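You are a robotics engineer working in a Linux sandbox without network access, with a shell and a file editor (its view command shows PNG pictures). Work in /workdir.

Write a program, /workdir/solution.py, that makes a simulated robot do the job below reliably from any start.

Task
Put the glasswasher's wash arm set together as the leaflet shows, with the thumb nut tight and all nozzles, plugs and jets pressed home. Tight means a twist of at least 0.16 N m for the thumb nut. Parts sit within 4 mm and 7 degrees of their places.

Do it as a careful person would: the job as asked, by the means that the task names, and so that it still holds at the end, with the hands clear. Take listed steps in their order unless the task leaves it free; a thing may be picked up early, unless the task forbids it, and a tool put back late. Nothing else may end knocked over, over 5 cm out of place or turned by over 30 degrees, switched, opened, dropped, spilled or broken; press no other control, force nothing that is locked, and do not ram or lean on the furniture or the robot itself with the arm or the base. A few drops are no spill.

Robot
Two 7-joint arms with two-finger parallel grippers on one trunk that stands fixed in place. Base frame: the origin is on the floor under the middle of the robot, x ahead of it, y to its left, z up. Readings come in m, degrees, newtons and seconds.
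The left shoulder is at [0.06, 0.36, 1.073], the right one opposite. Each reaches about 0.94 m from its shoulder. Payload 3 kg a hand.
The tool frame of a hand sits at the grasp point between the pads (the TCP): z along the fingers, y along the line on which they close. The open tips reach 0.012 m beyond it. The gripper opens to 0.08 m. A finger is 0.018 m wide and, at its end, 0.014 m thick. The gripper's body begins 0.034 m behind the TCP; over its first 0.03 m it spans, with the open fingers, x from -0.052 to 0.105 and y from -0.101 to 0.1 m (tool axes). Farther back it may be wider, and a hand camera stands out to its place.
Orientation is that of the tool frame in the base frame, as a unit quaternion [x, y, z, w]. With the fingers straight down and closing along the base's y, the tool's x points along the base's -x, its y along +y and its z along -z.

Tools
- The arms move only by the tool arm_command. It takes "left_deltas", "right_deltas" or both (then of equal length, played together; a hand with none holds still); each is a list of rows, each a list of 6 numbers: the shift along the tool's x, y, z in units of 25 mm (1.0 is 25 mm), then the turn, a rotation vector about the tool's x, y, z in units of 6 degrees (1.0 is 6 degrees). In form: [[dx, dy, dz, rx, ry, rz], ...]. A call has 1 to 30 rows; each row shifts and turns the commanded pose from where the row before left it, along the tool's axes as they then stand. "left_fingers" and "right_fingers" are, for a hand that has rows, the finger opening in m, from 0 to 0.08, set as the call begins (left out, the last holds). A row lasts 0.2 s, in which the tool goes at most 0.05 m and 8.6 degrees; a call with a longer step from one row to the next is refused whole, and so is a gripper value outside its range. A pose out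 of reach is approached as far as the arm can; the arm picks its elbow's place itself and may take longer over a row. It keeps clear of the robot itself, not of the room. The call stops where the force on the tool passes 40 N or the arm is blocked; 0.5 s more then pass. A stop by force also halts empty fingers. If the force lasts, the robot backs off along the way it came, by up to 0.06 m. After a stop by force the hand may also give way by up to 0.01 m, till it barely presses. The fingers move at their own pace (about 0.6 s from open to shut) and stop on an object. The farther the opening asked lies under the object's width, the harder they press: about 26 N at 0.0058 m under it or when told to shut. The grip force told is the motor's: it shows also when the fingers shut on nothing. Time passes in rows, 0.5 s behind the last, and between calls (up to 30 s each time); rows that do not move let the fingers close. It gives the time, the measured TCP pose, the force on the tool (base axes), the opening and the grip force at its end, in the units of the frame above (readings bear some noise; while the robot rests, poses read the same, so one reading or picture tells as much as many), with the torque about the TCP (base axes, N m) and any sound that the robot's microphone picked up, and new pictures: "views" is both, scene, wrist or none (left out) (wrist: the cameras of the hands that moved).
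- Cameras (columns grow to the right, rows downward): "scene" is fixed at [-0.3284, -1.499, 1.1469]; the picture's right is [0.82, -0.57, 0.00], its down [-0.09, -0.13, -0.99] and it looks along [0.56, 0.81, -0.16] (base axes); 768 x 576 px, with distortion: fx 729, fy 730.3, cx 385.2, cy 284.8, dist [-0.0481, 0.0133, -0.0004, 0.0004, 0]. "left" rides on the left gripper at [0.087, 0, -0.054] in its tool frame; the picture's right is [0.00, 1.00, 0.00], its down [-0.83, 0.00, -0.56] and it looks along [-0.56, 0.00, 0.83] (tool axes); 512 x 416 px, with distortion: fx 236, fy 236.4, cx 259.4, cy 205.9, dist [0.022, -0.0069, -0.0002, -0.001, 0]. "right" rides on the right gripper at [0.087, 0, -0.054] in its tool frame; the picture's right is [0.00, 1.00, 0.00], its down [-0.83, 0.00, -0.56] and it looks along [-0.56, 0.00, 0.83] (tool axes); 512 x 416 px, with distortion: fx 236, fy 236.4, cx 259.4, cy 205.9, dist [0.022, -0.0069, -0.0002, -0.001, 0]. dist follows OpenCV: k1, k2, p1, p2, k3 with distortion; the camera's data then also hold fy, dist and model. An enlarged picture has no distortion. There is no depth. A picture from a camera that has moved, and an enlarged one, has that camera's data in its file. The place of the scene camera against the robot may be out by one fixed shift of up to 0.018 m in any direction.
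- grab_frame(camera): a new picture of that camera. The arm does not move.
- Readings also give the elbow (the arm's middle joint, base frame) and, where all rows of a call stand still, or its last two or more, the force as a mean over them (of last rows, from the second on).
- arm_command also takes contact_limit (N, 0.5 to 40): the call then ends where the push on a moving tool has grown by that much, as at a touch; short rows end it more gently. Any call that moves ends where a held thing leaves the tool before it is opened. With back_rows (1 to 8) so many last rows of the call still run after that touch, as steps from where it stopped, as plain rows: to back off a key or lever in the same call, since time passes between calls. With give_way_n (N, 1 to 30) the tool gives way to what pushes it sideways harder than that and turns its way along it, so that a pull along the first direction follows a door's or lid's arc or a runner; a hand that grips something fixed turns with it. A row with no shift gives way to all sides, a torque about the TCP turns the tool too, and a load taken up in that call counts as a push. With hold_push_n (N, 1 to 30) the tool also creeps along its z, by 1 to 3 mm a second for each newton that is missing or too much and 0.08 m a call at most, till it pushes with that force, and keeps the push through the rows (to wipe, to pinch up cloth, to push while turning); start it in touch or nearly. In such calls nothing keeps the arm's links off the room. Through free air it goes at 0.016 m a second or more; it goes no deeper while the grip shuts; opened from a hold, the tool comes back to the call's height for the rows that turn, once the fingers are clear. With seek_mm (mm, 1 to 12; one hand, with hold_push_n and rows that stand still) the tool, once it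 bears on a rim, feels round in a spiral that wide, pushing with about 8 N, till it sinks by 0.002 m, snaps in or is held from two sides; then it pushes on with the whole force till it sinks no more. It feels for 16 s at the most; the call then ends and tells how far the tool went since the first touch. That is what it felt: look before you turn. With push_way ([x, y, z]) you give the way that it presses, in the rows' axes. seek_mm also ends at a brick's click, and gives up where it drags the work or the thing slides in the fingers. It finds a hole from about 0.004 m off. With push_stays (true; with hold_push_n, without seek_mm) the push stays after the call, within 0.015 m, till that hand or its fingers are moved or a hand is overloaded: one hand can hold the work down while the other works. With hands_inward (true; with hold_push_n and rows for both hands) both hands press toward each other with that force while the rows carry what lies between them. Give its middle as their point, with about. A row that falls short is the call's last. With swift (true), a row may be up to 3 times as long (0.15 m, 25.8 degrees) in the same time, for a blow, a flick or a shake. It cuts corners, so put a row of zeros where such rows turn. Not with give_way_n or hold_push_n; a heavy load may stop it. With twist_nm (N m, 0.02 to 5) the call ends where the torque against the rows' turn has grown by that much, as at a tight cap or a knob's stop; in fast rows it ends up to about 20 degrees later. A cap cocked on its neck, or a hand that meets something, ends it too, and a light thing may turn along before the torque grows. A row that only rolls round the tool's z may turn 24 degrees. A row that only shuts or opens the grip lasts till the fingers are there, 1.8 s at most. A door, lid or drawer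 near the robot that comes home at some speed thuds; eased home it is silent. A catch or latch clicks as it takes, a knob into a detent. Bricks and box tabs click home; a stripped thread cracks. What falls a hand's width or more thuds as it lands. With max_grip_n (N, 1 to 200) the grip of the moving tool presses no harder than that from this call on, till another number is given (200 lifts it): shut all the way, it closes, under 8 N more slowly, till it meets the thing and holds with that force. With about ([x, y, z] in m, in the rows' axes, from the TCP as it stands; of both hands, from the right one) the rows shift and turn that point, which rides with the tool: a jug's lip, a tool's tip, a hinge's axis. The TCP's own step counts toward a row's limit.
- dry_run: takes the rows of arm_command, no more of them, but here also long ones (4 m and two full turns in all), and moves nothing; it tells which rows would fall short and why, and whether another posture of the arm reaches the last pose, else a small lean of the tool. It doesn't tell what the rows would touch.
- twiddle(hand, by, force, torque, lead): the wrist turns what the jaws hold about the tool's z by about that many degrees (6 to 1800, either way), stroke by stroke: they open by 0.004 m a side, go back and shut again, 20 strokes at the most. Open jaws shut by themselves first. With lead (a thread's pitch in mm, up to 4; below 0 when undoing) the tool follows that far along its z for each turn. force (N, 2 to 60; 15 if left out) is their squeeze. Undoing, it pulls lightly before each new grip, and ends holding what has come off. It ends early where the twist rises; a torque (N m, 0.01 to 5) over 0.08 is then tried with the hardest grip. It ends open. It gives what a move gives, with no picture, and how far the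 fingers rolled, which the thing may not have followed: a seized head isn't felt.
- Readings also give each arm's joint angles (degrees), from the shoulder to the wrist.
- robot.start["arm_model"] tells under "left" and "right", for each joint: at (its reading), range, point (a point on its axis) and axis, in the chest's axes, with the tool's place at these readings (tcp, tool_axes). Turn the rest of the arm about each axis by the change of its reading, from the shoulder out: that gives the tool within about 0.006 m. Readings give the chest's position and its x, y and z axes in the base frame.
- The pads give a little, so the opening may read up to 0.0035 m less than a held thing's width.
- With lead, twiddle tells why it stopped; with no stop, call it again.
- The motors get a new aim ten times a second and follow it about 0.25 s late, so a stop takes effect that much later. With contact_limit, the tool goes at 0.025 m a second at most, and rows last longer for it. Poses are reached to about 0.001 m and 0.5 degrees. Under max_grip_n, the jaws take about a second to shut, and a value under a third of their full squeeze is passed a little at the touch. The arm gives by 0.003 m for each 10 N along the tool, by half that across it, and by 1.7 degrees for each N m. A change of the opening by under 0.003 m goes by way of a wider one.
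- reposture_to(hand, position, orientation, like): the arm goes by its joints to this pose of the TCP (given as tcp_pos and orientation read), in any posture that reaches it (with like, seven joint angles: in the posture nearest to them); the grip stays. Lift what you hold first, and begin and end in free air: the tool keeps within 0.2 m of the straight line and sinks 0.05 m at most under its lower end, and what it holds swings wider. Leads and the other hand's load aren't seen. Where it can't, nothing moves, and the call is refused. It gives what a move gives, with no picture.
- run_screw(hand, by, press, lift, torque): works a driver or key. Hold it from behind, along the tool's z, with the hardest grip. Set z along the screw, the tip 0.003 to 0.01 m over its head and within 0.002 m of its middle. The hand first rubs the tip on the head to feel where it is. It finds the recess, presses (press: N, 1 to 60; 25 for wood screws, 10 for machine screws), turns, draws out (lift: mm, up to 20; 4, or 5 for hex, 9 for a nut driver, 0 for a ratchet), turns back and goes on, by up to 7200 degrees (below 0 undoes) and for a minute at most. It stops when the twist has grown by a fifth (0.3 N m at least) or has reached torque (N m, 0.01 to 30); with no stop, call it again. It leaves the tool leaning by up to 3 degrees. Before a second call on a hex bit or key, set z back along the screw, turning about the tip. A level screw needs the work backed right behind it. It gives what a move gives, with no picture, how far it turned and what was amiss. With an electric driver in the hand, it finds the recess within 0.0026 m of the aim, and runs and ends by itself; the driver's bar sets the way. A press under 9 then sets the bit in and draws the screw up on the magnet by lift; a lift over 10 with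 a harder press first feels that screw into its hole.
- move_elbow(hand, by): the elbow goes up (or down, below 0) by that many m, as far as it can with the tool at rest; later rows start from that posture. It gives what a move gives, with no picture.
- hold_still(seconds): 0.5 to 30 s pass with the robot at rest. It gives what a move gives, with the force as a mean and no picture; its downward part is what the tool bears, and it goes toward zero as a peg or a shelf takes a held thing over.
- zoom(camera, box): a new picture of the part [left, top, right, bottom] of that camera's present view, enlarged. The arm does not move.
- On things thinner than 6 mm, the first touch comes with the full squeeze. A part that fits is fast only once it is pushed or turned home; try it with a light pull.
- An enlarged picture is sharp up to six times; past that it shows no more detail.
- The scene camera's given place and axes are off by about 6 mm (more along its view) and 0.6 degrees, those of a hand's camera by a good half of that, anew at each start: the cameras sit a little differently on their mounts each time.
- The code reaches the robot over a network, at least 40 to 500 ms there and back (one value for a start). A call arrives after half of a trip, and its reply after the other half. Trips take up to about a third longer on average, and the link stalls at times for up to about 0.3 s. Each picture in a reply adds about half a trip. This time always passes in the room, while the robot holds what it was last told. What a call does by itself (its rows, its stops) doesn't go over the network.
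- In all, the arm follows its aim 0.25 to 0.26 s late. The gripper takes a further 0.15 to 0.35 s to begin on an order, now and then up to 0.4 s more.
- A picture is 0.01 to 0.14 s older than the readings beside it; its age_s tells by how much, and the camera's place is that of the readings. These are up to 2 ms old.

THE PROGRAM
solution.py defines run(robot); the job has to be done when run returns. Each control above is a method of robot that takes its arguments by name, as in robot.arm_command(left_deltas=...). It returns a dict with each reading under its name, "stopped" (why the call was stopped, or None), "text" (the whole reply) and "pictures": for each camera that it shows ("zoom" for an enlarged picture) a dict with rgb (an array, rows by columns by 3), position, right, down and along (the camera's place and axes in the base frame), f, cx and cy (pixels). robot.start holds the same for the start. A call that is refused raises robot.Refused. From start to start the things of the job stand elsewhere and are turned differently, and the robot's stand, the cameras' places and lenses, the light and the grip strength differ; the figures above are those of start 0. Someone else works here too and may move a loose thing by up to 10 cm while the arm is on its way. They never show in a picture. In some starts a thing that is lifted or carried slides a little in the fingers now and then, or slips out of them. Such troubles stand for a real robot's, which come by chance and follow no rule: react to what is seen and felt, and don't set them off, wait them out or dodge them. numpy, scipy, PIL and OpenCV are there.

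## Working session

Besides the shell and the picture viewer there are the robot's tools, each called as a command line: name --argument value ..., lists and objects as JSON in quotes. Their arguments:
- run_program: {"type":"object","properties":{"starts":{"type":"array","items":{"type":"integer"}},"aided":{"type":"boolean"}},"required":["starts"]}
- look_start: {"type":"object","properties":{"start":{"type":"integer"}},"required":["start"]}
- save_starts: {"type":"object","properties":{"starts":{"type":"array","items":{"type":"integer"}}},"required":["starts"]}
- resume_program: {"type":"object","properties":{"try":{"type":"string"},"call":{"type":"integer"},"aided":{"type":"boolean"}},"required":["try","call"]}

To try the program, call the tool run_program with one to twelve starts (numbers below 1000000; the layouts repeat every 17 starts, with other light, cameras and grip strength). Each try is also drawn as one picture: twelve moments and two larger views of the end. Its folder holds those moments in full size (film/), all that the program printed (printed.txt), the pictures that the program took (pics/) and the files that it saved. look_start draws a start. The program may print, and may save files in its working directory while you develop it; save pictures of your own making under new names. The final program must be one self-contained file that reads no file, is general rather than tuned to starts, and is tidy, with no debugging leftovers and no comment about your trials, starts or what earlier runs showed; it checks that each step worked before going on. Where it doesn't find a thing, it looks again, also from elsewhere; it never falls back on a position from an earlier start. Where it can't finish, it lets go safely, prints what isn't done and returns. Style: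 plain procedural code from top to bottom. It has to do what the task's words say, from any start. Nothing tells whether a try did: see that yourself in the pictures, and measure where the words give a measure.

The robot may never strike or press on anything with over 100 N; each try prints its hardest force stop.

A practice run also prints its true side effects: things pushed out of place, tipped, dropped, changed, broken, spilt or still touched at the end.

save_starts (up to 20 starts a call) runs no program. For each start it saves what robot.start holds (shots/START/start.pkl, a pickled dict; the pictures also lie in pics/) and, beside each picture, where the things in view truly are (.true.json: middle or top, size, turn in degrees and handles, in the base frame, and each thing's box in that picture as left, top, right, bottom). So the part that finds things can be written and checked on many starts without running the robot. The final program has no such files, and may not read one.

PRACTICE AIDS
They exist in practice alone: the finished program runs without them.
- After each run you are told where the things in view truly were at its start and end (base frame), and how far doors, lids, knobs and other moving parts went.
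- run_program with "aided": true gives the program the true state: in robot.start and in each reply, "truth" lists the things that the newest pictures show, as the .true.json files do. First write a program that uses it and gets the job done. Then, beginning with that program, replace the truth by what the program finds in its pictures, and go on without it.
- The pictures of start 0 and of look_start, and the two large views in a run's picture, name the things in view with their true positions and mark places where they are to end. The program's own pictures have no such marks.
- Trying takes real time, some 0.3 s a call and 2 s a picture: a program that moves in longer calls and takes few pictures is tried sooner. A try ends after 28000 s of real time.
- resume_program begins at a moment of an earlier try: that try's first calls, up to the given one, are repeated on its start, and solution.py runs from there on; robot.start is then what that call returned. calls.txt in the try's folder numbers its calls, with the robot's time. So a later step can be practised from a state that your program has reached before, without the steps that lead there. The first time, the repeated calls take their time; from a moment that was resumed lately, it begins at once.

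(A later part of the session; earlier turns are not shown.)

```bash
cd /workdir && cat src/65_survey* src/35_shapes* dev/e13.py
```

```text
# ---------------------------------------------------------------- looking round the bench

def tray_in(view):
    """The pose of the green tray on this hand's side, going by its outline and its known size, or None."""
    green = cv2.morphologyEx(np.uint8(coloured(view, "tray")), cv2.MORPH_OPEN, np.ones((3, 3)))
    span = int(view["f"] / 22)
    count, labels, stats, middles = cv2.connectedComponentsWithStats(
        cv2.morphologyEx(green, cv2.MORPH_CLOSE, np.ones((span, span))))
    eye, guess = view["camera"][:3, 3], shoulder(view["hand"])[2] - 0.32
    ours = [label for label in range(1, count) if stats[label, 4] > (0.2 * view["f"]) ** 2
            and at_height(view, middles[label], guess)[1] * SIDE[view["hand"]] > 0.05]
    if not ours:
        return None
    points = at_height(view, np.argwhere(labels == max(ours, key=lambda label: stats[label, 4]))[:, ::-1], guess)
    middle, size, angle = cv2.minAreaRect(np.float32(points[:, :2] / MM))
    scale = 2 * TRAY_HALF.sum() / (sum(size) * MM)
    return pose(eye + (np.array([*middle, guess / MM]) * MM - eye) * scale - TRAY_RIM * UP, turn(UP, wrap(angle, 90)))


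def look_down_on(hand, point):
    """Takes the hand's camera high above this point of the table."""
    rotation = hand_rotation(0, -10)
    eye = point + [-0.09, 0, 0.48]
    go(hand, pose(eye - rotation @ rig["mount"][hand][:3, 3], rotation))


def views_from_above(shift):
    """Each hand looks down on its tray, and then on the middle of the bench."""
    views = []
    for hand in sorted(HANDS, key=lambda hand: SIDE[hand] * tcp(hand)[1, 3]):
        look_down_on(hand, bench["trays"][hand][:3, 3] + shift)
    for hand in HANDS:
        views.append(look_over(hand))
        look_down_on(hand, bench["station"][:3, 3] + shift + [-0.02, 0.05 * SIDE[hand], 0])
        views.append(look_over(hand))
        look_down_on(hand, bench["trays"][hand][:3, 3] + shift)
    return views


def others_near(thing):
    """The shapes and places of the things that may hide part of this one."""
    near = [other for other in standing(but=thing) if distance(other["place"], thing["place"]) < 0.16]
    return [(SHAPES[other["kind"]], other["place"]) for other in near]


def note_spin(arm, place):
    """Notes the turn of the two arms, which the saddle keeps together."""
    wash = mounted("wash arm")[0]
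    put_at(wash, wash["place"] @ pose(rotation=turn(UP, wrap(bearing(place[:3, 0]) - bearing(arm["place"][:3, 0])))))


def follow_arm(arm, view, spin, tilt):
    """Finds a mounted arm, which may have turned and tilted by so many degrees. Notes the turn and returns its pose."""
    place, support = fit(SHAPES[arm["kind"]], arm["place"], [view], (1.5, 1, 0.5), (tilt / 2, tilt, spin),
                         arm["place"][:3, :3], others_near(arm))
    if support < 0.42:
        raise Trouble(f"the {arm['kind']} is not where it was")
    note_spin(arm, place)
    return place


def empty_holes(kind):
    """The seats for this kind of peg that are still to be filled, as (arm, pose). Inner ones come first."""
    holes = []
    for arm, x, side in itertools.product(mounted(HOLES[kind][0]), HOLES[kind][1], (-1, 1)):
        seat = arm["place"] @ pose([side * x * MM, 0, section_of(arm["kind"])[1] - stem_of(kind)])
        if all(distance(seat, peg["place"]) > 0.01 for peg in mounted(kind)):
            holes.append((arm, seat))
    return holes


def shows(view, thing):
    """Whether a loose thing's middle lies in a view, and not behind the hub or what is on it."""
    screens = [other for other in standing() if other.get("on") or other["kind"] == "hub"]
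    return sample(np.float32(~hidden(view, screens)), project(view, middle_of(thing))[None, None]).item() > 0.5


def still_there(thing, views):
    """Whether a loose thing may be taken to be where it was. Pegs in plain sight are rather looked for anew."""
    kind = thing["kind"]
    views = [view for view in nearest(views, middle_of(thing), 3) if shows(view, thing)]
    for view in views if kind not in PEGS else ():
        place, support = fit(SHAPES[kind], thing["place"], [view], (3, 3, 1), 1, blockers=others_near(thing))
        if support * colour_match(kind, place, view) > 0.6:
            return True
    return not views


def recheck_hub(hub, views):
    """Notes where the hub is now, how its arms are turned and which pegs have come to stand in their holes."""
    sure, place = max(find_large("hub", views, []), key=first)
    if sure > 0.4 and distance(place, hub["place"]) > 5 * MM:
        put_at(hub, place)
    hub["measured"] = False
    near = nearest(views, hub["place"][:3, 3])
    for wash in mounted("wash arm"):
        starts = [wash["place"] @ pose(rotation=turn(UP, spin)) for spin in (0, 45, -45, 90)]
        fits = [fit(SHAPES["wash arm"], start, near, (2, 2, 1), (0, 0, 24), blockers=others_near(wash)) for start in starts]
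        note_spin(wash, max(fits, key=second)[0])
    for kind in PEGS:
        for arm, seat in empty_holes(kind):
            if any(colour_match(kind, seat, view) == 1 for view in near):
                bench["things"].append({"kind": kind, "place": seat, "on": arm})


def recognise(views):
    """Brings up to date what is known of the hub and of all loose parts."""
    for hub in things_of("hub"):
        recheck_hub(hub, views)
    for thing in standing():
        if thing["kind"] != "hub" and not thing.get("on") and not still_there(thing, views):
            forget(thing)
    for kind, count in COUNTS.items():
        for find in (find_small,) if kind in PEGS else (find_large, find_small) if kind == "nut" else (find_large,):
            missing = count - len(things_of(kind))
            found = sorted(find(kind, views, standing()), key=first, reverse=True) if missing > 0 else []
            bench["things"] += [{"kind": kind, "place": place} for sure, place in found[:missing]
                                if sure > (0.6 if kind in ARMS else 0.5)]


def missing_parts():
    return [kind for kind, count in COUNTS.items() if len(things_of(kind)) < count]


def survey():
    """Looks the bench over, from up to three sets of places until every part is accounted for."""
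    for _ in range(3):
        bench["surveys"] += 1
        views = views_from_above(0.05 * level(137 * bench["surveys"]) * (bench["surveys"] > 1))
        if not bench["things"]:
            trays = {view["hand"]: (view, tray_in(view)) for view in views[::2]}
            furnish({hand: bench["trays"][hand] if tray is None else fit(TRAY, tray, [view], (6, 6, 8), (0, 0, 1))[0]
                     for hand, (view, tray) in trays.items()})
        recognise(views)
        if not missing_parts():
            return


def free_spots(near):
    """Spots on the table and the trays, as (cost, point). Roomy ones near this point and far from the edge come first."""
    xs, ys = np.meshgrid(np.arange(-0.15, 0.3, 0.025), np.arange(-0.55, 0.56, 0.025))
    spots = apply(bench["station"], np.column_stack([xs.ravel(), ys.ravel(), np.zeros(xs.size)]))
    spots[:, 2] = floor_at(spots)
    rooms = KDTree(obstacles()[:, :2]).query(spots[:, :2])[0]
    costs = 4 * np.clip(1 - rooms / 0.07, 0, 1) ** 2 + 2 * np.linalg.norm(spots - near, axis=1)
    costs += 1.5 * (~on_table(spots, 0.13) & (spots[:, 2] == bench["table"]))
    for hub in things_of("hub"):
        costs += 30 * np.clip(0.21 - np.linalg.norm(spots - hub["place"][:3, 3], axis=1), 0, 1)
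    return sorted(zip(costs[rooms > 0.03], spots[rooms > 0.03]), key=first)


def feel_height(hand, tool, leeway):
    """Lowers the fingertips until they touch, and lifts them again. Returns how far above this pose that was."""
    move(hand, shifted(tool, -leeway * UP), pace=1 * MM, contact_limit=3)
    if force(hand)[2] < 1.5:
        move(hand, shifted(tool, -leeway * UP), pace=1 * MM, contact_limit=3)
    height = (tcp(hand) - tool)[2, 3]
    lift_hand(hand, 0.05)
    if height < 1.5 * MM - leeway:
        raise Trouble("the fingertips felt nothing where they should have")
    return height


def feel_table():
    """Takes the table's height from a light touch of the fingertips."""
    hand, points = "left", obstacles()
    spots = free_spots(bench["trays"][hand][:3, 3] * [0.8, 1, 1])[:12]
    tools = [pose(spot + 12 * MM * UP, hand_rotation(yaw)) for _, spot in spots for yaw in (0, -45)]
    tool = min(tools, key=lambda tool: effort(hand, tool, 0.01, points))
    travel(hand, shifted(tool, 14 * MM * UP), 0.01)
    error = feel_height(hand, tool, 10 * MM) * UP
    furnish({side: shifted(tray, error) for side, tray in bench["trays"].items()})
    for thing in bench["things"]:
        thing["place"] = shifted(thing["place"], error)


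def measure_hub():
    """Finds the hub's axis closely, from two opposite sides, so that the camera's errors cancel."""
    if not things_of("hub"):
        raise Trouble("the hub is not to be seen")
    hub = things_of("hub")[0]
    middle = hub["place"][:3, 3]
    hand = min(HANDS, key=lambda hand: np.linalg.norm(shoulder(hand) - middle) + bool(load_of(hand)))
    views = []
    for side in (-1, 1):
        yaw = bearing(middle - shoulder(hand)) - 20 * SIDE[hand] + 85 * side
        travel(hand, pose(middle + 0.17 * UP, hand_rotation(yaw)))
        views.append(look(hand, apply(hub["place"], [*circle(0.075, 0.012), SPINDLE_TOP * UP]), 6 * MM))
    start = pose([*middle[:2], bench["table"]])
    place, support = fit(SHAPES["hub"], start, views, (6, 6, 0), 0, blockers=others_near(hub))
    if support < 0.38:
        raise Trouble("the hub is not where it was")
    put_at(hub, place)
    hub["measured"] = True


def get_ready():
    """Calibrates the hand cameras and finds the two trays."""
    trays = {}
    for hand in HANDS:
        for ahead, across in ((0.36, 0.27), (0.42, 0.36), (0.3, 0.2)):
            outlook = pose([ahead, across * SIDE[hand], shoulder(hand)[2] + 0.09], hand_rotation())
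            move(hand, shifted(tcp(hand), max(outlook[2, 3] - tcp(hand)[2, 3], 0) * UP), outlook, rest=2, fingers=0.08)
            trays[hand] = tray_in(look_wide(hand)) if calibrate(hand) else None
            if trays[hand] is not None:
                break
        else:
            raise Trouble(f"the {hand} camera does not see its fingers and its tray")
    furnish(trays)
# ---------------------------------------------------------------- the shapes of things (mm)

def make_shape(profile=(), rims=(), lines=(), boxes=(), holes=()):
    """A shape in its own frame: z is up and the origin is in the middle of its underside.

    profile: (radius, z) of a turned body; boxes: (low corner, high corner); holes: (x, radius, floor z).
    Its visible edges are the profile's outline, rims (x, radius, z) and lines (one end, other end).
    """
    parts = {"profile": profile, "rims": rims, "lines": lines, "boxes": boxes, "holes": holes}
    return {name: np.array(value, float) * MM for name, value in parts.items()}


def on_both_fingers(points, width):
    one = np.array(points) + [0, width / 2 / MM, 0]
    return np.concatenate([one, one * [1, -1, 1]])


def finger_blocks(width):
    """Boxes round the two fingers (tool frame) when they are this far apart."""
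    blocks = [[(-9.5, -1, -7.5), (9.5, 15, 12)], [(-10.5, 8, -15), (10.5, 21, -7)], [(-11, 11, -34), (11, 27, -15)]]
    return np.sort(on_both_fingers(blocks, width), axis=1)


def fingers_shape(width):
    """The two fingers, with the edges of theirs that the hand's camera sees."""
    edges = [[(6.50, -1.26, 10.59), (6.51, 8.06, 10.84)], [(9.11, 9.41, 6.17), (9.11, 9.47, -6.02)],
             [(8.55, 8.00, -6.87), (-8.55, 7.99, -6.90)], [(-9.30, 7.59, -6.10), (-9.30, 0.50, -5.91)],
             [(-8.86, 0.22, -5.83), (-8.64, 0.05, -0.27)], [(-8.92, 8.41, -7.32), (-10.05, 16.38, -21.19)],
             [(9.05, 16.10, -7.34), (10.42, 23.65, -20.71)]]
    return make_shape(lines=on_both_fingers(edges, width), boxes=finger_blocks(width))


def turned_shape(profile, rims, bore=None):
    return make_shape(profile, [(0, radius, z) for radius, z in rims], holes=[(0, bore, -1)] if bore else ())


def peg_shape(stem, shoulder, head, crown, height, dot=None):
    """A head on a stem, given by their radii and the heights where the head begins and ends."""
    profile = [(stem - 1.2, 0), (stem, 1.2), (stem, shoulder), (head, shoulder + 0.01), (head, height - 3), (crown, height)]
    return turned_shape(profile, profile[:2] + profile[3:] + ([(dot, height)] if dot else []))


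def bar_shape(length, width, height, holes, saddle=False):
    """An arm along x. Its holes are (distance from the middle, radius) on either side of the bore."""
    low, high = (-length / 2, -width / 2, 0), (length / 2, width / 2, height)
    corners = [np.where(choice, high, low) for choice in itertools.product((0, 1), repeat=3)]
    lines = [(corners[i], corners[i + k]) for i in range(8) for k in (1, 2, 4) if not i & k]
    boxes = [(low, high)]
    for side in (-1, 1) if saddle else ():
        cheek = [(11.7 * side, 16.01), (11.7 * side, 22.7), (15.8 * side, 27.2), (16.4 * side, 27.2), (16.4 * side, 16.01)]
        lines += [((x, -12, z), (x, 12, z)) for x, z in cheek[:2] + cheek[3:]]
        lines += [((a[0], y, a[1]), (b[0], y, b[1])) for y in (-12, 12) for a, b in zip(cheek, cheek[1:])]
        boxes += [np.sort([(inner * side, -12, 16), (16.4 * side, 12, top)], axis=0) for inner, top in ((11.7, 22.7), (14.8, 25.8))]
    holes = [(0, 7.4, -1)] + [(side * x, radius, 4) for side in (-1, 1) for x, radius in holes]
    return make_shape(rims=[(x, radius, height) for x, radius, _ in holes], lines=lines, boxes=boxes, holes=holes)


SPINDLE = [(7, 34.01), (7, 79), (5.7, 81), (3.7, 81.01), (3.7, 92.6), (2.95, 94)]
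SHAPES = {
    "hub": turned_shape([(78, 0), (78, 3), (71.5, 12), (20.3, 12.01), (20.3, 30), (18, 34), *SPINDLE],
                        [(78, 3), (71.5, 12), (20.3, 12.02), (18, 34), (7, 34.02), (5.7, 81), (2.95, 94)]),
    "spindle": turned_shape(SPINDLE, [(5.7, 81), (2.95, 94)]),
    "strainer": turned_shape([(28.8, 0), (28.8, 20)], [(28.8, 0), (28.8, 20), (22.7, 20)], 20.6),
    "ring": turned_shape([(14.9, 0), (14.9, 8)], [(14.9, 0), (14.9, 8), (7.45, 7)], 7.45),
    "wash arm": bar_shape(292, 32, 16, [(40, 4.7), (69, 4.7), (98, 4.7), (130, 7.15)], saddle=True),
    "rinse arm": bar_shape(244, 21.6, 14, [(58, 3.8), (108, 3.8)]),
    "nut": turned_shape([(10.8, 0), (10.8, 16), (16.6, 16.01), (16.6, 25.8), (14.5, 28)],
                        [(10.8, 0), (16.6, 16.02), (16.6, 25.8), (14.5, 28)]),
    "nozzle": peg_shape(4.5, 10, 7.5, 5.7, 25, 2.95),
    "plug": peg_shape(6.9, 10, 11, 9.4, 23),
    "jet": peg_shape(3.5, 9, 6.1, 4.1, 23, 1.15),
}
COUNTS = {"hub": 1, "wash arm": 1, "rinse arm": 1, "strainer": 1, "nozzle": 6, "plug": 2, "jet": 4, "nut": 1, "ring": 2}
PEGS = ("nozzle", "plug", "jet")
ARMS = ("wash arm", "rinse arm")

# The leaflet: what goes on the spindle, with the height of its seat, and then which holes of which arm the pegs take.
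STACK = (("strainer", 12), ("ring", 34), ("wash arm", 42), ("rinse arm", 58), ("ring", 72), ("nut", 81))
HOLES = {"nozzle": ("wash arm", (40, 69, 98)), "plug": ("wash arm", (130,)), "jet": ("rinse arm", (58, 108))}
BOSS_SHOULDER = 30 * MM
SPINDLE_SHOULDER = 79 * MM
SPINDLE_TOP = 94 * MM



# ---- experiment: peg entry strategies
_CAP=820
import random as _rnd
_R=_rnd.Random(int(abs(hash(str(_tm.time())))%99999))
_BAG=[]
def _pick():
    if not _BAG:
        _BAG.extend(['P','W','O','V','T','S']); _R.shuffle(_BAG)
    return _BAG.pop()
_open_seats=open_seats
def open_seats(kind, any_hole):
    if kind in PEGS:
        holes=[(distance(seat, arm["place"]), arm, seat) for arm, seat in empty_holes(kind)]
        return [(0, arm, seat) for radius, arm, seat in holes if any_hole or radius > holes[-1][0]-0.01]
    return _open_seats(kind, any_hole)
def next_part(kind):
    if not loose(kind):
        if mounted("wash arm"): spin_arms(35)
        raise Trouble(f"no loose {kind} is to be seen")
    hub = things_of("hub")[0]["place"]
    sg=-1 if kind in PEGS else 1
    return min(loose(kind), key=lambda thing: distance(thing["place"], hub) + sg*(attitude(thing["place"]) != "upright"))
def _enter(hand, peg, aim, way, radial, free):
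    stem=stem_of(peg['kind']); tang=np.cross(UP,radial); stop=None
    at=lambda z,off=np.zeros(3),rot=np.eye(3): tool_for(peg, pose(aim[:3,3]+off, rot@aim[:3,:3]), stem+z)
    depth=free+3*MM
    if way=='W':
        zs=np.arange(0.5*MM,-depth,-0.4*MM)[:29]
        stop=move(hand,*[at(z,radial*1.5*MM*np.sin(2*np.pi*k/8)) for k,z in enumerate(zs)],at(zs[-1]),pace=4*MM,contact_limit=3)
    if way=='O':
        zs=np.arange(0.5*MM,-depth,-0.4*MM)[:29]
        stop=move(hand,*[at(z,level(45*k)*min(0.25*k,1.5)*MM) for k,z in enumerate(zs)],at(zs[-1]),pace=4*MM,contact_limit=3)
    if way=='V':
        zs=np.arange(0.5*MM,-depth,-0.5*MM)[:29]
        stop=move(hand,*[at(z,rot=turn(UP,6*np.sin(2*np.pi*k/8))) for k,z in enumerate(zs)],at(zs[-1]),pace=6*MM,contact_limit=3)
    if way=='S':
        stop=move(hand,at(-depth),pace=0.4*MM,contact_limit=3)
    if way=='T':
        best=None
        for sg in (1,-1):
            lean=lambda a:turn(tang,a*sg)
            c=min(clearances(at(-4*MM,rot=lean(9)),width_of(peg['kind']),obstacles())[:1]) if np.isfinite(strain(hand,at(0,rot=lean(9)))) else -1
            if best is None or c>best[0]: best=(c,sg)
        c,sg=best
        if c<3*MM: return 'P',None
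        lean=lambda a:turn(tang,a*sg); d=radial*sg
        move(hand,at(3*MM,-2*MM*d,lean(9)),swing=3,rest=1)
        stop=move(hand,at(-3*MM,-2*MM*d,lean(9)),at(-4*MM,0.5*MM*d,lean(9)),at(-6*MM,0*d,lean(0)),pace=0.6*MM,swing=1.5,contact_limit=3)
    return way,stop
def insert(hand, arm, seat):
    peg = load_of(hand)
    kind, stem = peg["kind"], stem_of(peg["kind"])
    on_arm = inverse(arm["place"]) @ seat
    hole = on_arm[:3, 3] + stem * UP
    travel(hand, tool_for(peg, seat, stem + 0.035))
    place = track_arm(hand, arm, apply(arm["place"], hole))
    snaps = rig["snaps"]
    lean=angle_between(peg["in hand"][:3, 2], -UP)
    count=12 if lean>20 else 7
    for trial in range(count+5):
        final=trial>=count
        way='K' if final else _pick()
        ease_down(hand, tool_for(peg, place @ on_arm, stem), (16, 8, 4) if trial==0 else (8,4))
        place=peg_over_hole(hand, arm, hole, 1.5)[0]
        aim = place @ on_arm
        radial=unit((aim[:3,3]-place[:3,3])*[1,1,0]); free=abs(hole[0])*0.058
        ease_down(hand, tool_for(peg, aim, stem), (2.5,))
        stop=None
        if way=='K':
            move(hand, tool_for(peg, aim, stem-free+1*MM), pace=1.5 * MM, contact_limit=3)
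            move(hand, rig["aim"][hand], rest=4, hold_push_n=12, seek_mm=3, push_way=[float(v) for v in -tcp(hand)[2, :3]])
            push_down(hand, 3)
        else:
            way,stop=_enter(hand,peg,aim,way,radial,free)
            if not stop: move(hand, tool_for(peg, aim, -8 * MM), pace=1.5 * MM, contact_limit=3)
            push_down(hand, 3)
        after, foot, eye = peg_over_hole(hand, arm, hole, 4)
        miss = np.linalg.norm(foot[:2]); sg=np.sign(hole[0])
        entered = foot[2] < -1.5 * MM and miss < 3 * MM
        spun=np.radians(wrap(bearing(after[:3,0])-bearing(place[:3,0])))*abs(hole[0])
        dbg('TRIAL',way,kind,round(abs(hole[0])*1000),f'lean {lean:.0f} view {abs(wrap(bearing(eye),180)):.0f} ok {int(entered or rig["snaps"]>snaps)} snap {int(rig["snaps"]>snaps)} stop {int(bool(stop))} foot',np.round(foot*[sg,sg,1]*1000,1),f'spun {spun*1000:.1f} low {(held_place(hand)[2,3]-aim[2,3]-stem)*1000:.1f} tilt',np.round(rotation_vector(place[:3,:3].T@after[:3,:3])[:2]*sg,1))
        if rig["snaps"] > snaps or (final and entered and press_in(hand)):
            break
        if move(hand, shifted(rig["aim"][hand], 0.012*UP), pace=3*MM, contact_limit=8) : dbg('STUCK')
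        move(hand, tool_for(peg, aim, stem + 0.014), pace=5 * MM, rest=1)
        place = track_arm(hand, arm, apply(arm["place"], hole))
    else:
        fail_at(hand, tool_for(peg, seat), f"the {kind} did not go into its hole")
    let_go(hand, 0.05)
    peg.update(on=arm, place=arm["place"] @ on_arm)
    peg["home"] = peg_height(hand, peg) < 2 * MM and rig["snaps"] > snaps
_trace('insert',state=True)
def assemble():
    get_ready()
    persist(survey)
    persist(feel_table)
    odd=[t['kind'] for t in bench['things'] if t['kind'] in PEGS and attitude(t['place'])!='upright']
    rest=['plug','jet','nozzle','plug','jet','nozzle']
    for k in odd:
        if k in rest: rest.remove(k)
    order = [kind for kind, _ in STACK] + odd + rest
    for index, kind in enumerate(order):
        persist(add_part, kind, order[:index + 1].count(kind))
```

```bash
cd /workdir && cat src/30_camera* src/40_fit*
```

```text
# ---------------------------------------------------------------- cameras

def given_pose(picture):
    axes = np.column_stack([picture["right"], picture["down"], picture["along"]])
    return pose(picture["position"], Rotation.from_matrix(axes).as_matrix())


def view_of(hand, picture):
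    """A picture with its camera's corrected pose, the pose of the hand, and the fingers and the load in front of it."""
    given = given_pose(picture)
    tool, load = given @ inverse(rig["mount"][hand]), load_of(hand)
    in_front = [(fingers_shape(opening(hand)), tool)]
    if load:
        in_front.append((SHAPES[load["kind"]], tool @ load["in hand"]))
    rgb = np.ascontiguousarray(picture["rgb"])
    f, middle = picture["f"], np.array([picture["cx"], picture["cy"]])
    if "dist" in picture:
        lens = np.array([[f, 0, middle[0]], [0, picture["fy"], middle[1]], [0, 0, 1]])
        plain = np.array([[f, 0, middle[0]], [0, f, middle[1]], [0, 0, 1]])
        rgb = cv2.undistort(rgb, lens, np.array(picture["dist"], float), None, plain)
    return {"hand": hand, "rgb": rgb, "f": f, "middle": middle, "camera": given @ rig["correction"][hand],
            "tool": tool, "in front": in_front}


def camera_at(hand, tool):
    return tool @ rig["mount"][hand] @ rig["correction"][hand]


def project(view, points):
    local = apply(inverse(view["camera"]), points)
    return local[..., :2] / np.maximum(local[..., 2:], 0.01) * view["f"] + view["middle"]


def rays(view, pixels):
    flat = (np.asarray(pixels, float) - view["middle"]) / view["f"]
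    return np.concatenate([flat, np.ones_like(flat[..., :1])], axis=-1) @ view["camera"][:3, :3].T


def at_height(view, pixels, z):
    origin, ray = view["camera"][:3, 3], rays(view, pixels)
    return origin + ray * ((z - origin[2]) / np.minimum(ray[..., 2:], -1e-3))


def look(hand, points, margin=0.01):
    """An enlarged picture that takes in these points and a margin round them."""
    lens = rig["lens"][hand]
    size = np.array(lens["rgb"].shape[1::-1], float)
    local = apply(inverse(camera_at(hand, tcp(hand))), np.reshape(points, (-1, 3)))
    depth = np.maximum(local[:, 2:], 0.03)
    pixels = local[:, :2] / depth * lens["f"] + [lens["cx"], lens["cy"]]
    spare = margin / depth * lens["f"]
    low = np.clip((pixels - spare).min(axis=0), 0, size)
    high = np.clip((pixels + spare).max(axis=0), 0, size)
    half = size * np.clip(((high - low) / size).max(), 1 / 6, 1) / 2
    middle = np.clip((low + high) / 2, half, size - half)
    box = [int(round(v)) for v in (*(middle - half), *(middle + half))]
    return view_of(hand, call("zoom", camera=hand, box=box)["pictures"]["zoom"])


def look_over(hand):
    """The part of the camera's field that the fingers leave free, pieced together from enlargements."""
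    lens = rig["lens"][hand]
    height, width = lens["rgb"].shape[:2]
    across, down = int(0.42 * width), int(0.42 * height)
    tiles = []
    for left, top in itertools.product((width // 2 - across + 2, width // 2 - 2), (0, down - 4)):
        box = [left, top, left + across, top + down]
        tiles.append(view_of(hand, call("zoom", camera=hand, box=box)["pictures"]["zoom"]))
    whole = dict(tiles[0], rgb=np.zeros((int(1.95 * height), int(1.96 * width), 3), np.float32))
    for tile in tiles:
        scale = whole["f"] / tile["f"]
        placing = np.column_stack([scale * np.eye(2), whole["middle"] - scale * tile["middle"]])
        size = whole["rgb"].shape[1::-1]
        piece = cv2.warpAffine(tile["rgb"], placing, size, borderMode=cv2.BORDER_REPLICATE).astype(np.float32)
        covered = cv2.warpAffine(np.ones(tile["rgb"].shape[:2], np.uint8), placing, size, flags=cv2.INTER_NEAREST) > 0
        shared = covered & (whole["rgb"].min(axis=-1) > 10)
        gain = np.median(whole["rgb"][shared] / (piece[shared] + 0.5)) if shared.any() else 1
        whole["rgb"][covered] = gain * piece[covered]
    return dict(whole, rgb=np.uint8(whole["rgb"].round().clip(0, 255)))


def look_wide(hand):
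    return view_of(hand, call("grab_frame", camera=hand)["pictures"][hand])


def calibrate(hand):
    """Finds the camera's colour cast, and how it really sits on the hand from the way it sees the open fingers."""
    lens = rig["lens"][hand] = call("grab_frame", camera=hand)["pictures"][hand]
    mount = rig["mount"][hand] = inverse(tcp(hand)) @ given_pose(lens)
    rig["correction"][hand] = np.eye(4)
    colours = np.float32(lens["rgb"]).reshape(-1, 3)
    greys = colours[(colours.max(axis=1) < 250) & (colours.min(axis=1) > np.maximum(0.7 * colours.max(axis=1), 40))]
    rig["white"][hand] = np.median(greys.mean(axis=1, keepdims=True) / greys, axis=0)
    fingers = dict(fingers_shape(opening(hand)), boxes=[])
    views = []
    for edges in np.split(fingers["lines"], 2):
        view = look(hand, apply(tcp(hand), edges), 10 * MM)
        views.append({"rgb": view["rgb"], "f": view["f"], "middle": view["middle"], "camera": mount, "in front": []})
    seen, support = fit(fingers, np.eye(4), views, (9, 9, 16), 0.5, mount[:3, :3])
    rig["correction"][hand] = inverse(seen @ mount) @ mount
    return support > 0.6


# ---------------------------------------------------------------- fitting a shape to the edges in pictures

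FAINT = 0.005


def inside(shape, points, skin=0.0):
    """Which of these points, given in the shape's own frame, lie deeper than skin in its material."""
    x, y, z = np.moveaxis(points, -1, 0)
    result = np.zeros(x.shape, bool)
    if len(shape["profile"]):
        radii, heights = shape["profile"].T
        result |= np.hypot(x, y) < np.interp(z, heights, radii, left=0, right=0) - skin
    for low, high in shape["boxes"]:
        result |= ((points > low + skin) & (points < high - skin)).all(axis=-1)
    for along, radius, floor in shape["holes"]:
        result &= (np.hypot(x - along, y) > radius + skin) | (z < floor)
    return result


def outline(shape, eye, spacing):
    """Points and directions along a shape's edges as seen from the eye, in the shape's own frame."""
    lines = list(shape["lines"])
    for (r0, z0), (r1, z1) in zip(shape["profile"], shape["profile"][1:]):
        if z1 - z0 > 1.5 * MM:
            cosine = (r0 + (eye[2] - z0) * (r1 - r0) / (z1 - z0)) / max(np.hypot(*eye[:2]), 1e-6)
            for side in (-1, 1) if abs(cosine) < 1 else ():
                way = level(bearing(eye) + side * np.degrees(np.arccos(cosine)))
                lines.append((r0 * way + z0 * UP, r1 * way + z1 * UP))
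    points, ways = [], []
    for a, b in lines:
        count = int(np.clip(np.linalg.norm(b - a) / spacing, 2, 60))
        points.append(a + (np.arange(count)[:, None] + 0.5) / count * (b - a))
        ways.append(np.tile(unit(b - a), (count, 1)))
    for along, radius, z in shape["rims"]:
        count = int(np.clip(2 * np.pi * radius / spacing, 12, 120))
        angles = np.arange(count) * 2 * np.pi / count
        cos, sin = np.cos(angles), np.sin(angles)
        points.append(np.column_stack([along + radius * cos, radius * sin, np.full(count, z)]))
        ways.append(np.column_stack([-sin, cos, np.zeros(count)]))
    return np.vstack(points), np.vstack(ways)


def visible_edges(shape, place, view, blockers=()):
    """The points of a shape's edges that a view shows (base frame), with their normals in the picture."""
    eye = apply(inverse(place), view["camera"][:3, 3])
    points, ways = outline(shape, eye, 6 * np.linalg.norm(eye) / view["f"])
    ranges = np.linalg.norm(eye - points, axis=1, keepdims=True)
    steps = np.concatenate([[0.4, 0.8, 1.4, 2, 3], np.arange(4.5, 120, 3)])[:, None, None] * MM
    sight = points + (eye - points) * np.minimum(steps / ranges, 1)
    shown = ~inside(shape, sight, 0.05 * MM).any(axis=0)
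    for other, other_place in blockers:
        shown &= ~inside(other, apply(inverse(other_place) @ place, sight)).any(axis=0)
    sight = eye + (points - eye) * np.minimum(np.arange(0.06, 0.17, 0.002)[:, None, None], ranges - 0.4 * MM) / ranges
    for other, other_place in view["in front"]:
        if other is not shape:
            shown &= ~inside(other, apply(inverse(other_place) @ place, sight)).any(axis=0)
    pixels = project(view, apply(place, points))
    shown &= ((pixels > 3) & (pixels < np.array(view["rgb"].shape[1::-1]) - 4)).all(axis=1)
    along = project(view, apply(place, points + 0.1 * MM * ways)) - pixels
    normals = along[:, ::-1] * [1, -1] / np.maximum(np.linalg.norm(along, axis=1, keepdims=True), 1e-9)
    return apply(place, points[shown]), normals[shown]


def sample(image, pixels):
    """Bilinear samples at an array (rows, columns, 2) of pixels."""
    return cv2.remap(image, pixels.astype(np.float32), None, cv2.INTER_LINEAR).reshape(*pixels.shape[:2], -1)


def smooth(view):
    if "smooth" not in view:
        view["smooth"] = cv2.GaussianBlur(view["rgb"].astype(np.float32), (0, 0), 0.9)
    return view["smooth"]


def edge_field(image):
    """The thin edges of an image as vectors at twice their angle, of a length up to one."""
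    gx, gy = (cv2.Sobel(image, cv2.CV_32F, *order, scale=1 / 8) for order in ((1, 0), (0, 1)))
    cos, sin = (gx * gx - gy * gy).mean(axis=-1), 2 * (gx * gy).mean(axis=-1)
    power = np.hypot(cos, sin) + 1e-9
    angle = np.arctan2(sin, cos) / 2
    grid = np.dstack(np.meshgrid(np.arange(image.shape[1]), np.arange(image.shape[0])))
    step = np.dstack([np.cos(angle), np.sin(angle)])
    ridge = (power >= sample(power, grid + step)[..., 0]) & (power > sample(power, grid - step)[..., 0])
    faint = (FAINT * (image.mean(axis=-1) + 40)) ** 2
    return np.dstack([cos, sin]) * (ridge * power / (power ** 2 + faint ** 2))[..., None]


def blurred_edges(view, blur):
    if "edges" not in view:
        view["edges"] = edge_field(view.get("tinted", smooth(view)))
    return cv2.GaussianBlur(view["edges"], (0, 0), blur) * np.float32(2.5 * blur)


def pixel_rates(view, points, pivot, axes):
    """How the points' pixels move with shifts along the axes (m) and turns about them (degrees)."""
    motions = [np.broadcast_to(axis, points.shape) for axis in axes.T]
    motions += [np.cross(axis, points - pivot) * np.pi / 180 for axis in axes.T]
    here = project(view, points)
    return np.stack([(project(view, points + 1e-5 * m) - here) / 1e-5 for m in motions], axis=-1)


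def nudged(place, change, axes):
    rotation = Rotation.from_rotvec(axes @ change[3:], degrees=True).as_matrix()
    return pose(place[:3, 3] + axes @ change[:3], rotation @ place[:3, :3])


def search(shape, place, views, spread, axes, blockers):
    """The best of many random poses within the spread, narrowed down over a few rounds."""
    parts = []
    for view in views:
        points, normals = visible_edges(shape, place, view, blockers)
        if len(points):
            every = len(points) // 150 + 1
            points, (nx, ny) = points[::every], normals[::every].T
            rates = pixel_rates(view, points, place[:3, 3], axes) * spread
            parts.append((view, project(view, points), rates, np.column_stack([nx * nx - ny * ny, 2 * nx * ny])))
    if not parts:
        return place
    sway = np.mean([np.sqrt((rates ** 2).mean(axis=(0, 1))) for _, _, rates, _ in parts], axis=0)
    random = np.random.default_rng(0)
    changes = random.uniform(-1, 1, (2000, 6))
    blur = 1.5
    while np.prod(np.maximum(sway / blur, 1)) > 600:
        blur *= 1.2
    while True:
        scores = 0
        for view, pixels, rates, doubled in parts:
            moved = pixels + np.einsum("pij,nj->npi", rates, changes)
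            scores = scores + (sample(blurred_edges(view, blur), moved) * doubled).sum(axis=(1, 2))
        best = changes[np.argsort(-scores)[:25]]
        if blur <= 1.5:
            return nudged(place, best[0] * spread, axes)
        jitter = random.normal(size=(30, 25, 6)) * np.minimum(0.6 * blur / np.maximum(sway, 1e-9), 0.3)
        changes = np.clip(np.vstack([best, (best + jitter).reshape(-1, 6)]), -1, 1)
        blur /= 1.6


def edges_near(view, pixels, normals, reach):
    """Offsets (pixels) and strengths (0 to 1) of the edges that cross each point's normal."""
    steps = np.arange(-reach - 2, reach + 3)
    across = pixels[:, None] + steps[None, :, None] * normals[:, None]
    along = (normals[:, ::-1] * [1, -1])[:, None]
    profile = sum(sample(smooth(view), across + shift * along) for shift in (-2, 0, 2)) / 3
    slope = np.sqrt(((profile[:, 2:] - profile[:, :-2]) ** 2).mean(axis=-1)) / 2
    before, here, after = slope[:, :-2], slope[:, 1:-1], slope[:, 2:]
    peak = (here > before) & (here >= after)
    offsets = steps[2:-2] + np.where(peak, (after - before) / np.maximum(4 * here - 2 * before - 2 * after, 1e-6), 0)
    faint = FAINT * (profile[:, 2:-2].mean(axis=-1) + 40)
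    return offsets, peak * here ** 4 / (here ** 4 + faint ** 4) * (here / slope.max(axis=1, keepdims=True).clip(1e-6)) ** 0.5


def refine(shape, place, views, spread, axes, blockers, anchor):
    """Draws the shape's edges onto the nearest edges in the views. Also gives the share that found one."""
    support = 0.0
    for width in (3.0, 2.0, 1.4, 1.0):
        found = []
        for view in views:
            points, normals = visible_edges(shape, place, view, blockers)
            if len(points):
                rates = np.einsum("pi,pij->pj", normals, pixel_rates(view, points, place[:3, 3], axes))
                found.append((rates * spread, *edges_near(view, project(view, points), normals, int(3 * width) + 1)))
        if sum(len(part[0]) for part in found) < 12:
            return place, 0.0
        rates, offsets, strengths = (np.concatenate(part) for part in zip(*found))
        drift = np.concatenate([axes.T @ (place[:3, 3] - anchor[:3, 3]),
                                axes.T @ rotation_vector(place[:3, :3] @ anchor[:3, :3].T)]) / spread
        change = np.zeros(6)
        for _ in range(6):
            match = strengths * np.exp(-0.5 * ((offsets - (rates @ change)[:, None]) / width) ** 2)
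            shares = match / (match.sum(axis=1, keepdims=True) + 0.1) / (3 * width) ** 2
            change = np.linalg.solve(rates.T * shares.sum(axis=1) @ rates + 4 * np.eye(6),
                                     rates.T @ (shares * offsets).sum(axis=1) - 4 * drift)
        place = nudged(place, change * spread, axes)
        support = (strengths * (np.abs(offsets - (rates @ change)[:, None]) < 1.5)).max(axis=1).mean()
    return place, float(support)


def fit(shape, place, views, shift, tilt, axes=np.eye(3), blockers=()):
    """The pose near place at which the shape best fits the views, and how well it does (0 to 1).

    shift (mm) and tilt (degrees) say how far it may be off along and about each of the axes.
    """
    spread = np.maximum(np.concatenate([np.broadcast_to(shift, 3) * MM, np.broadcast_to(tilt, 3)]), 1e-6)
    rough = search(shape, place, views, spread, axes, blockers)
    return refine(shape, rough, views, spread, axes, blockers, place)
```

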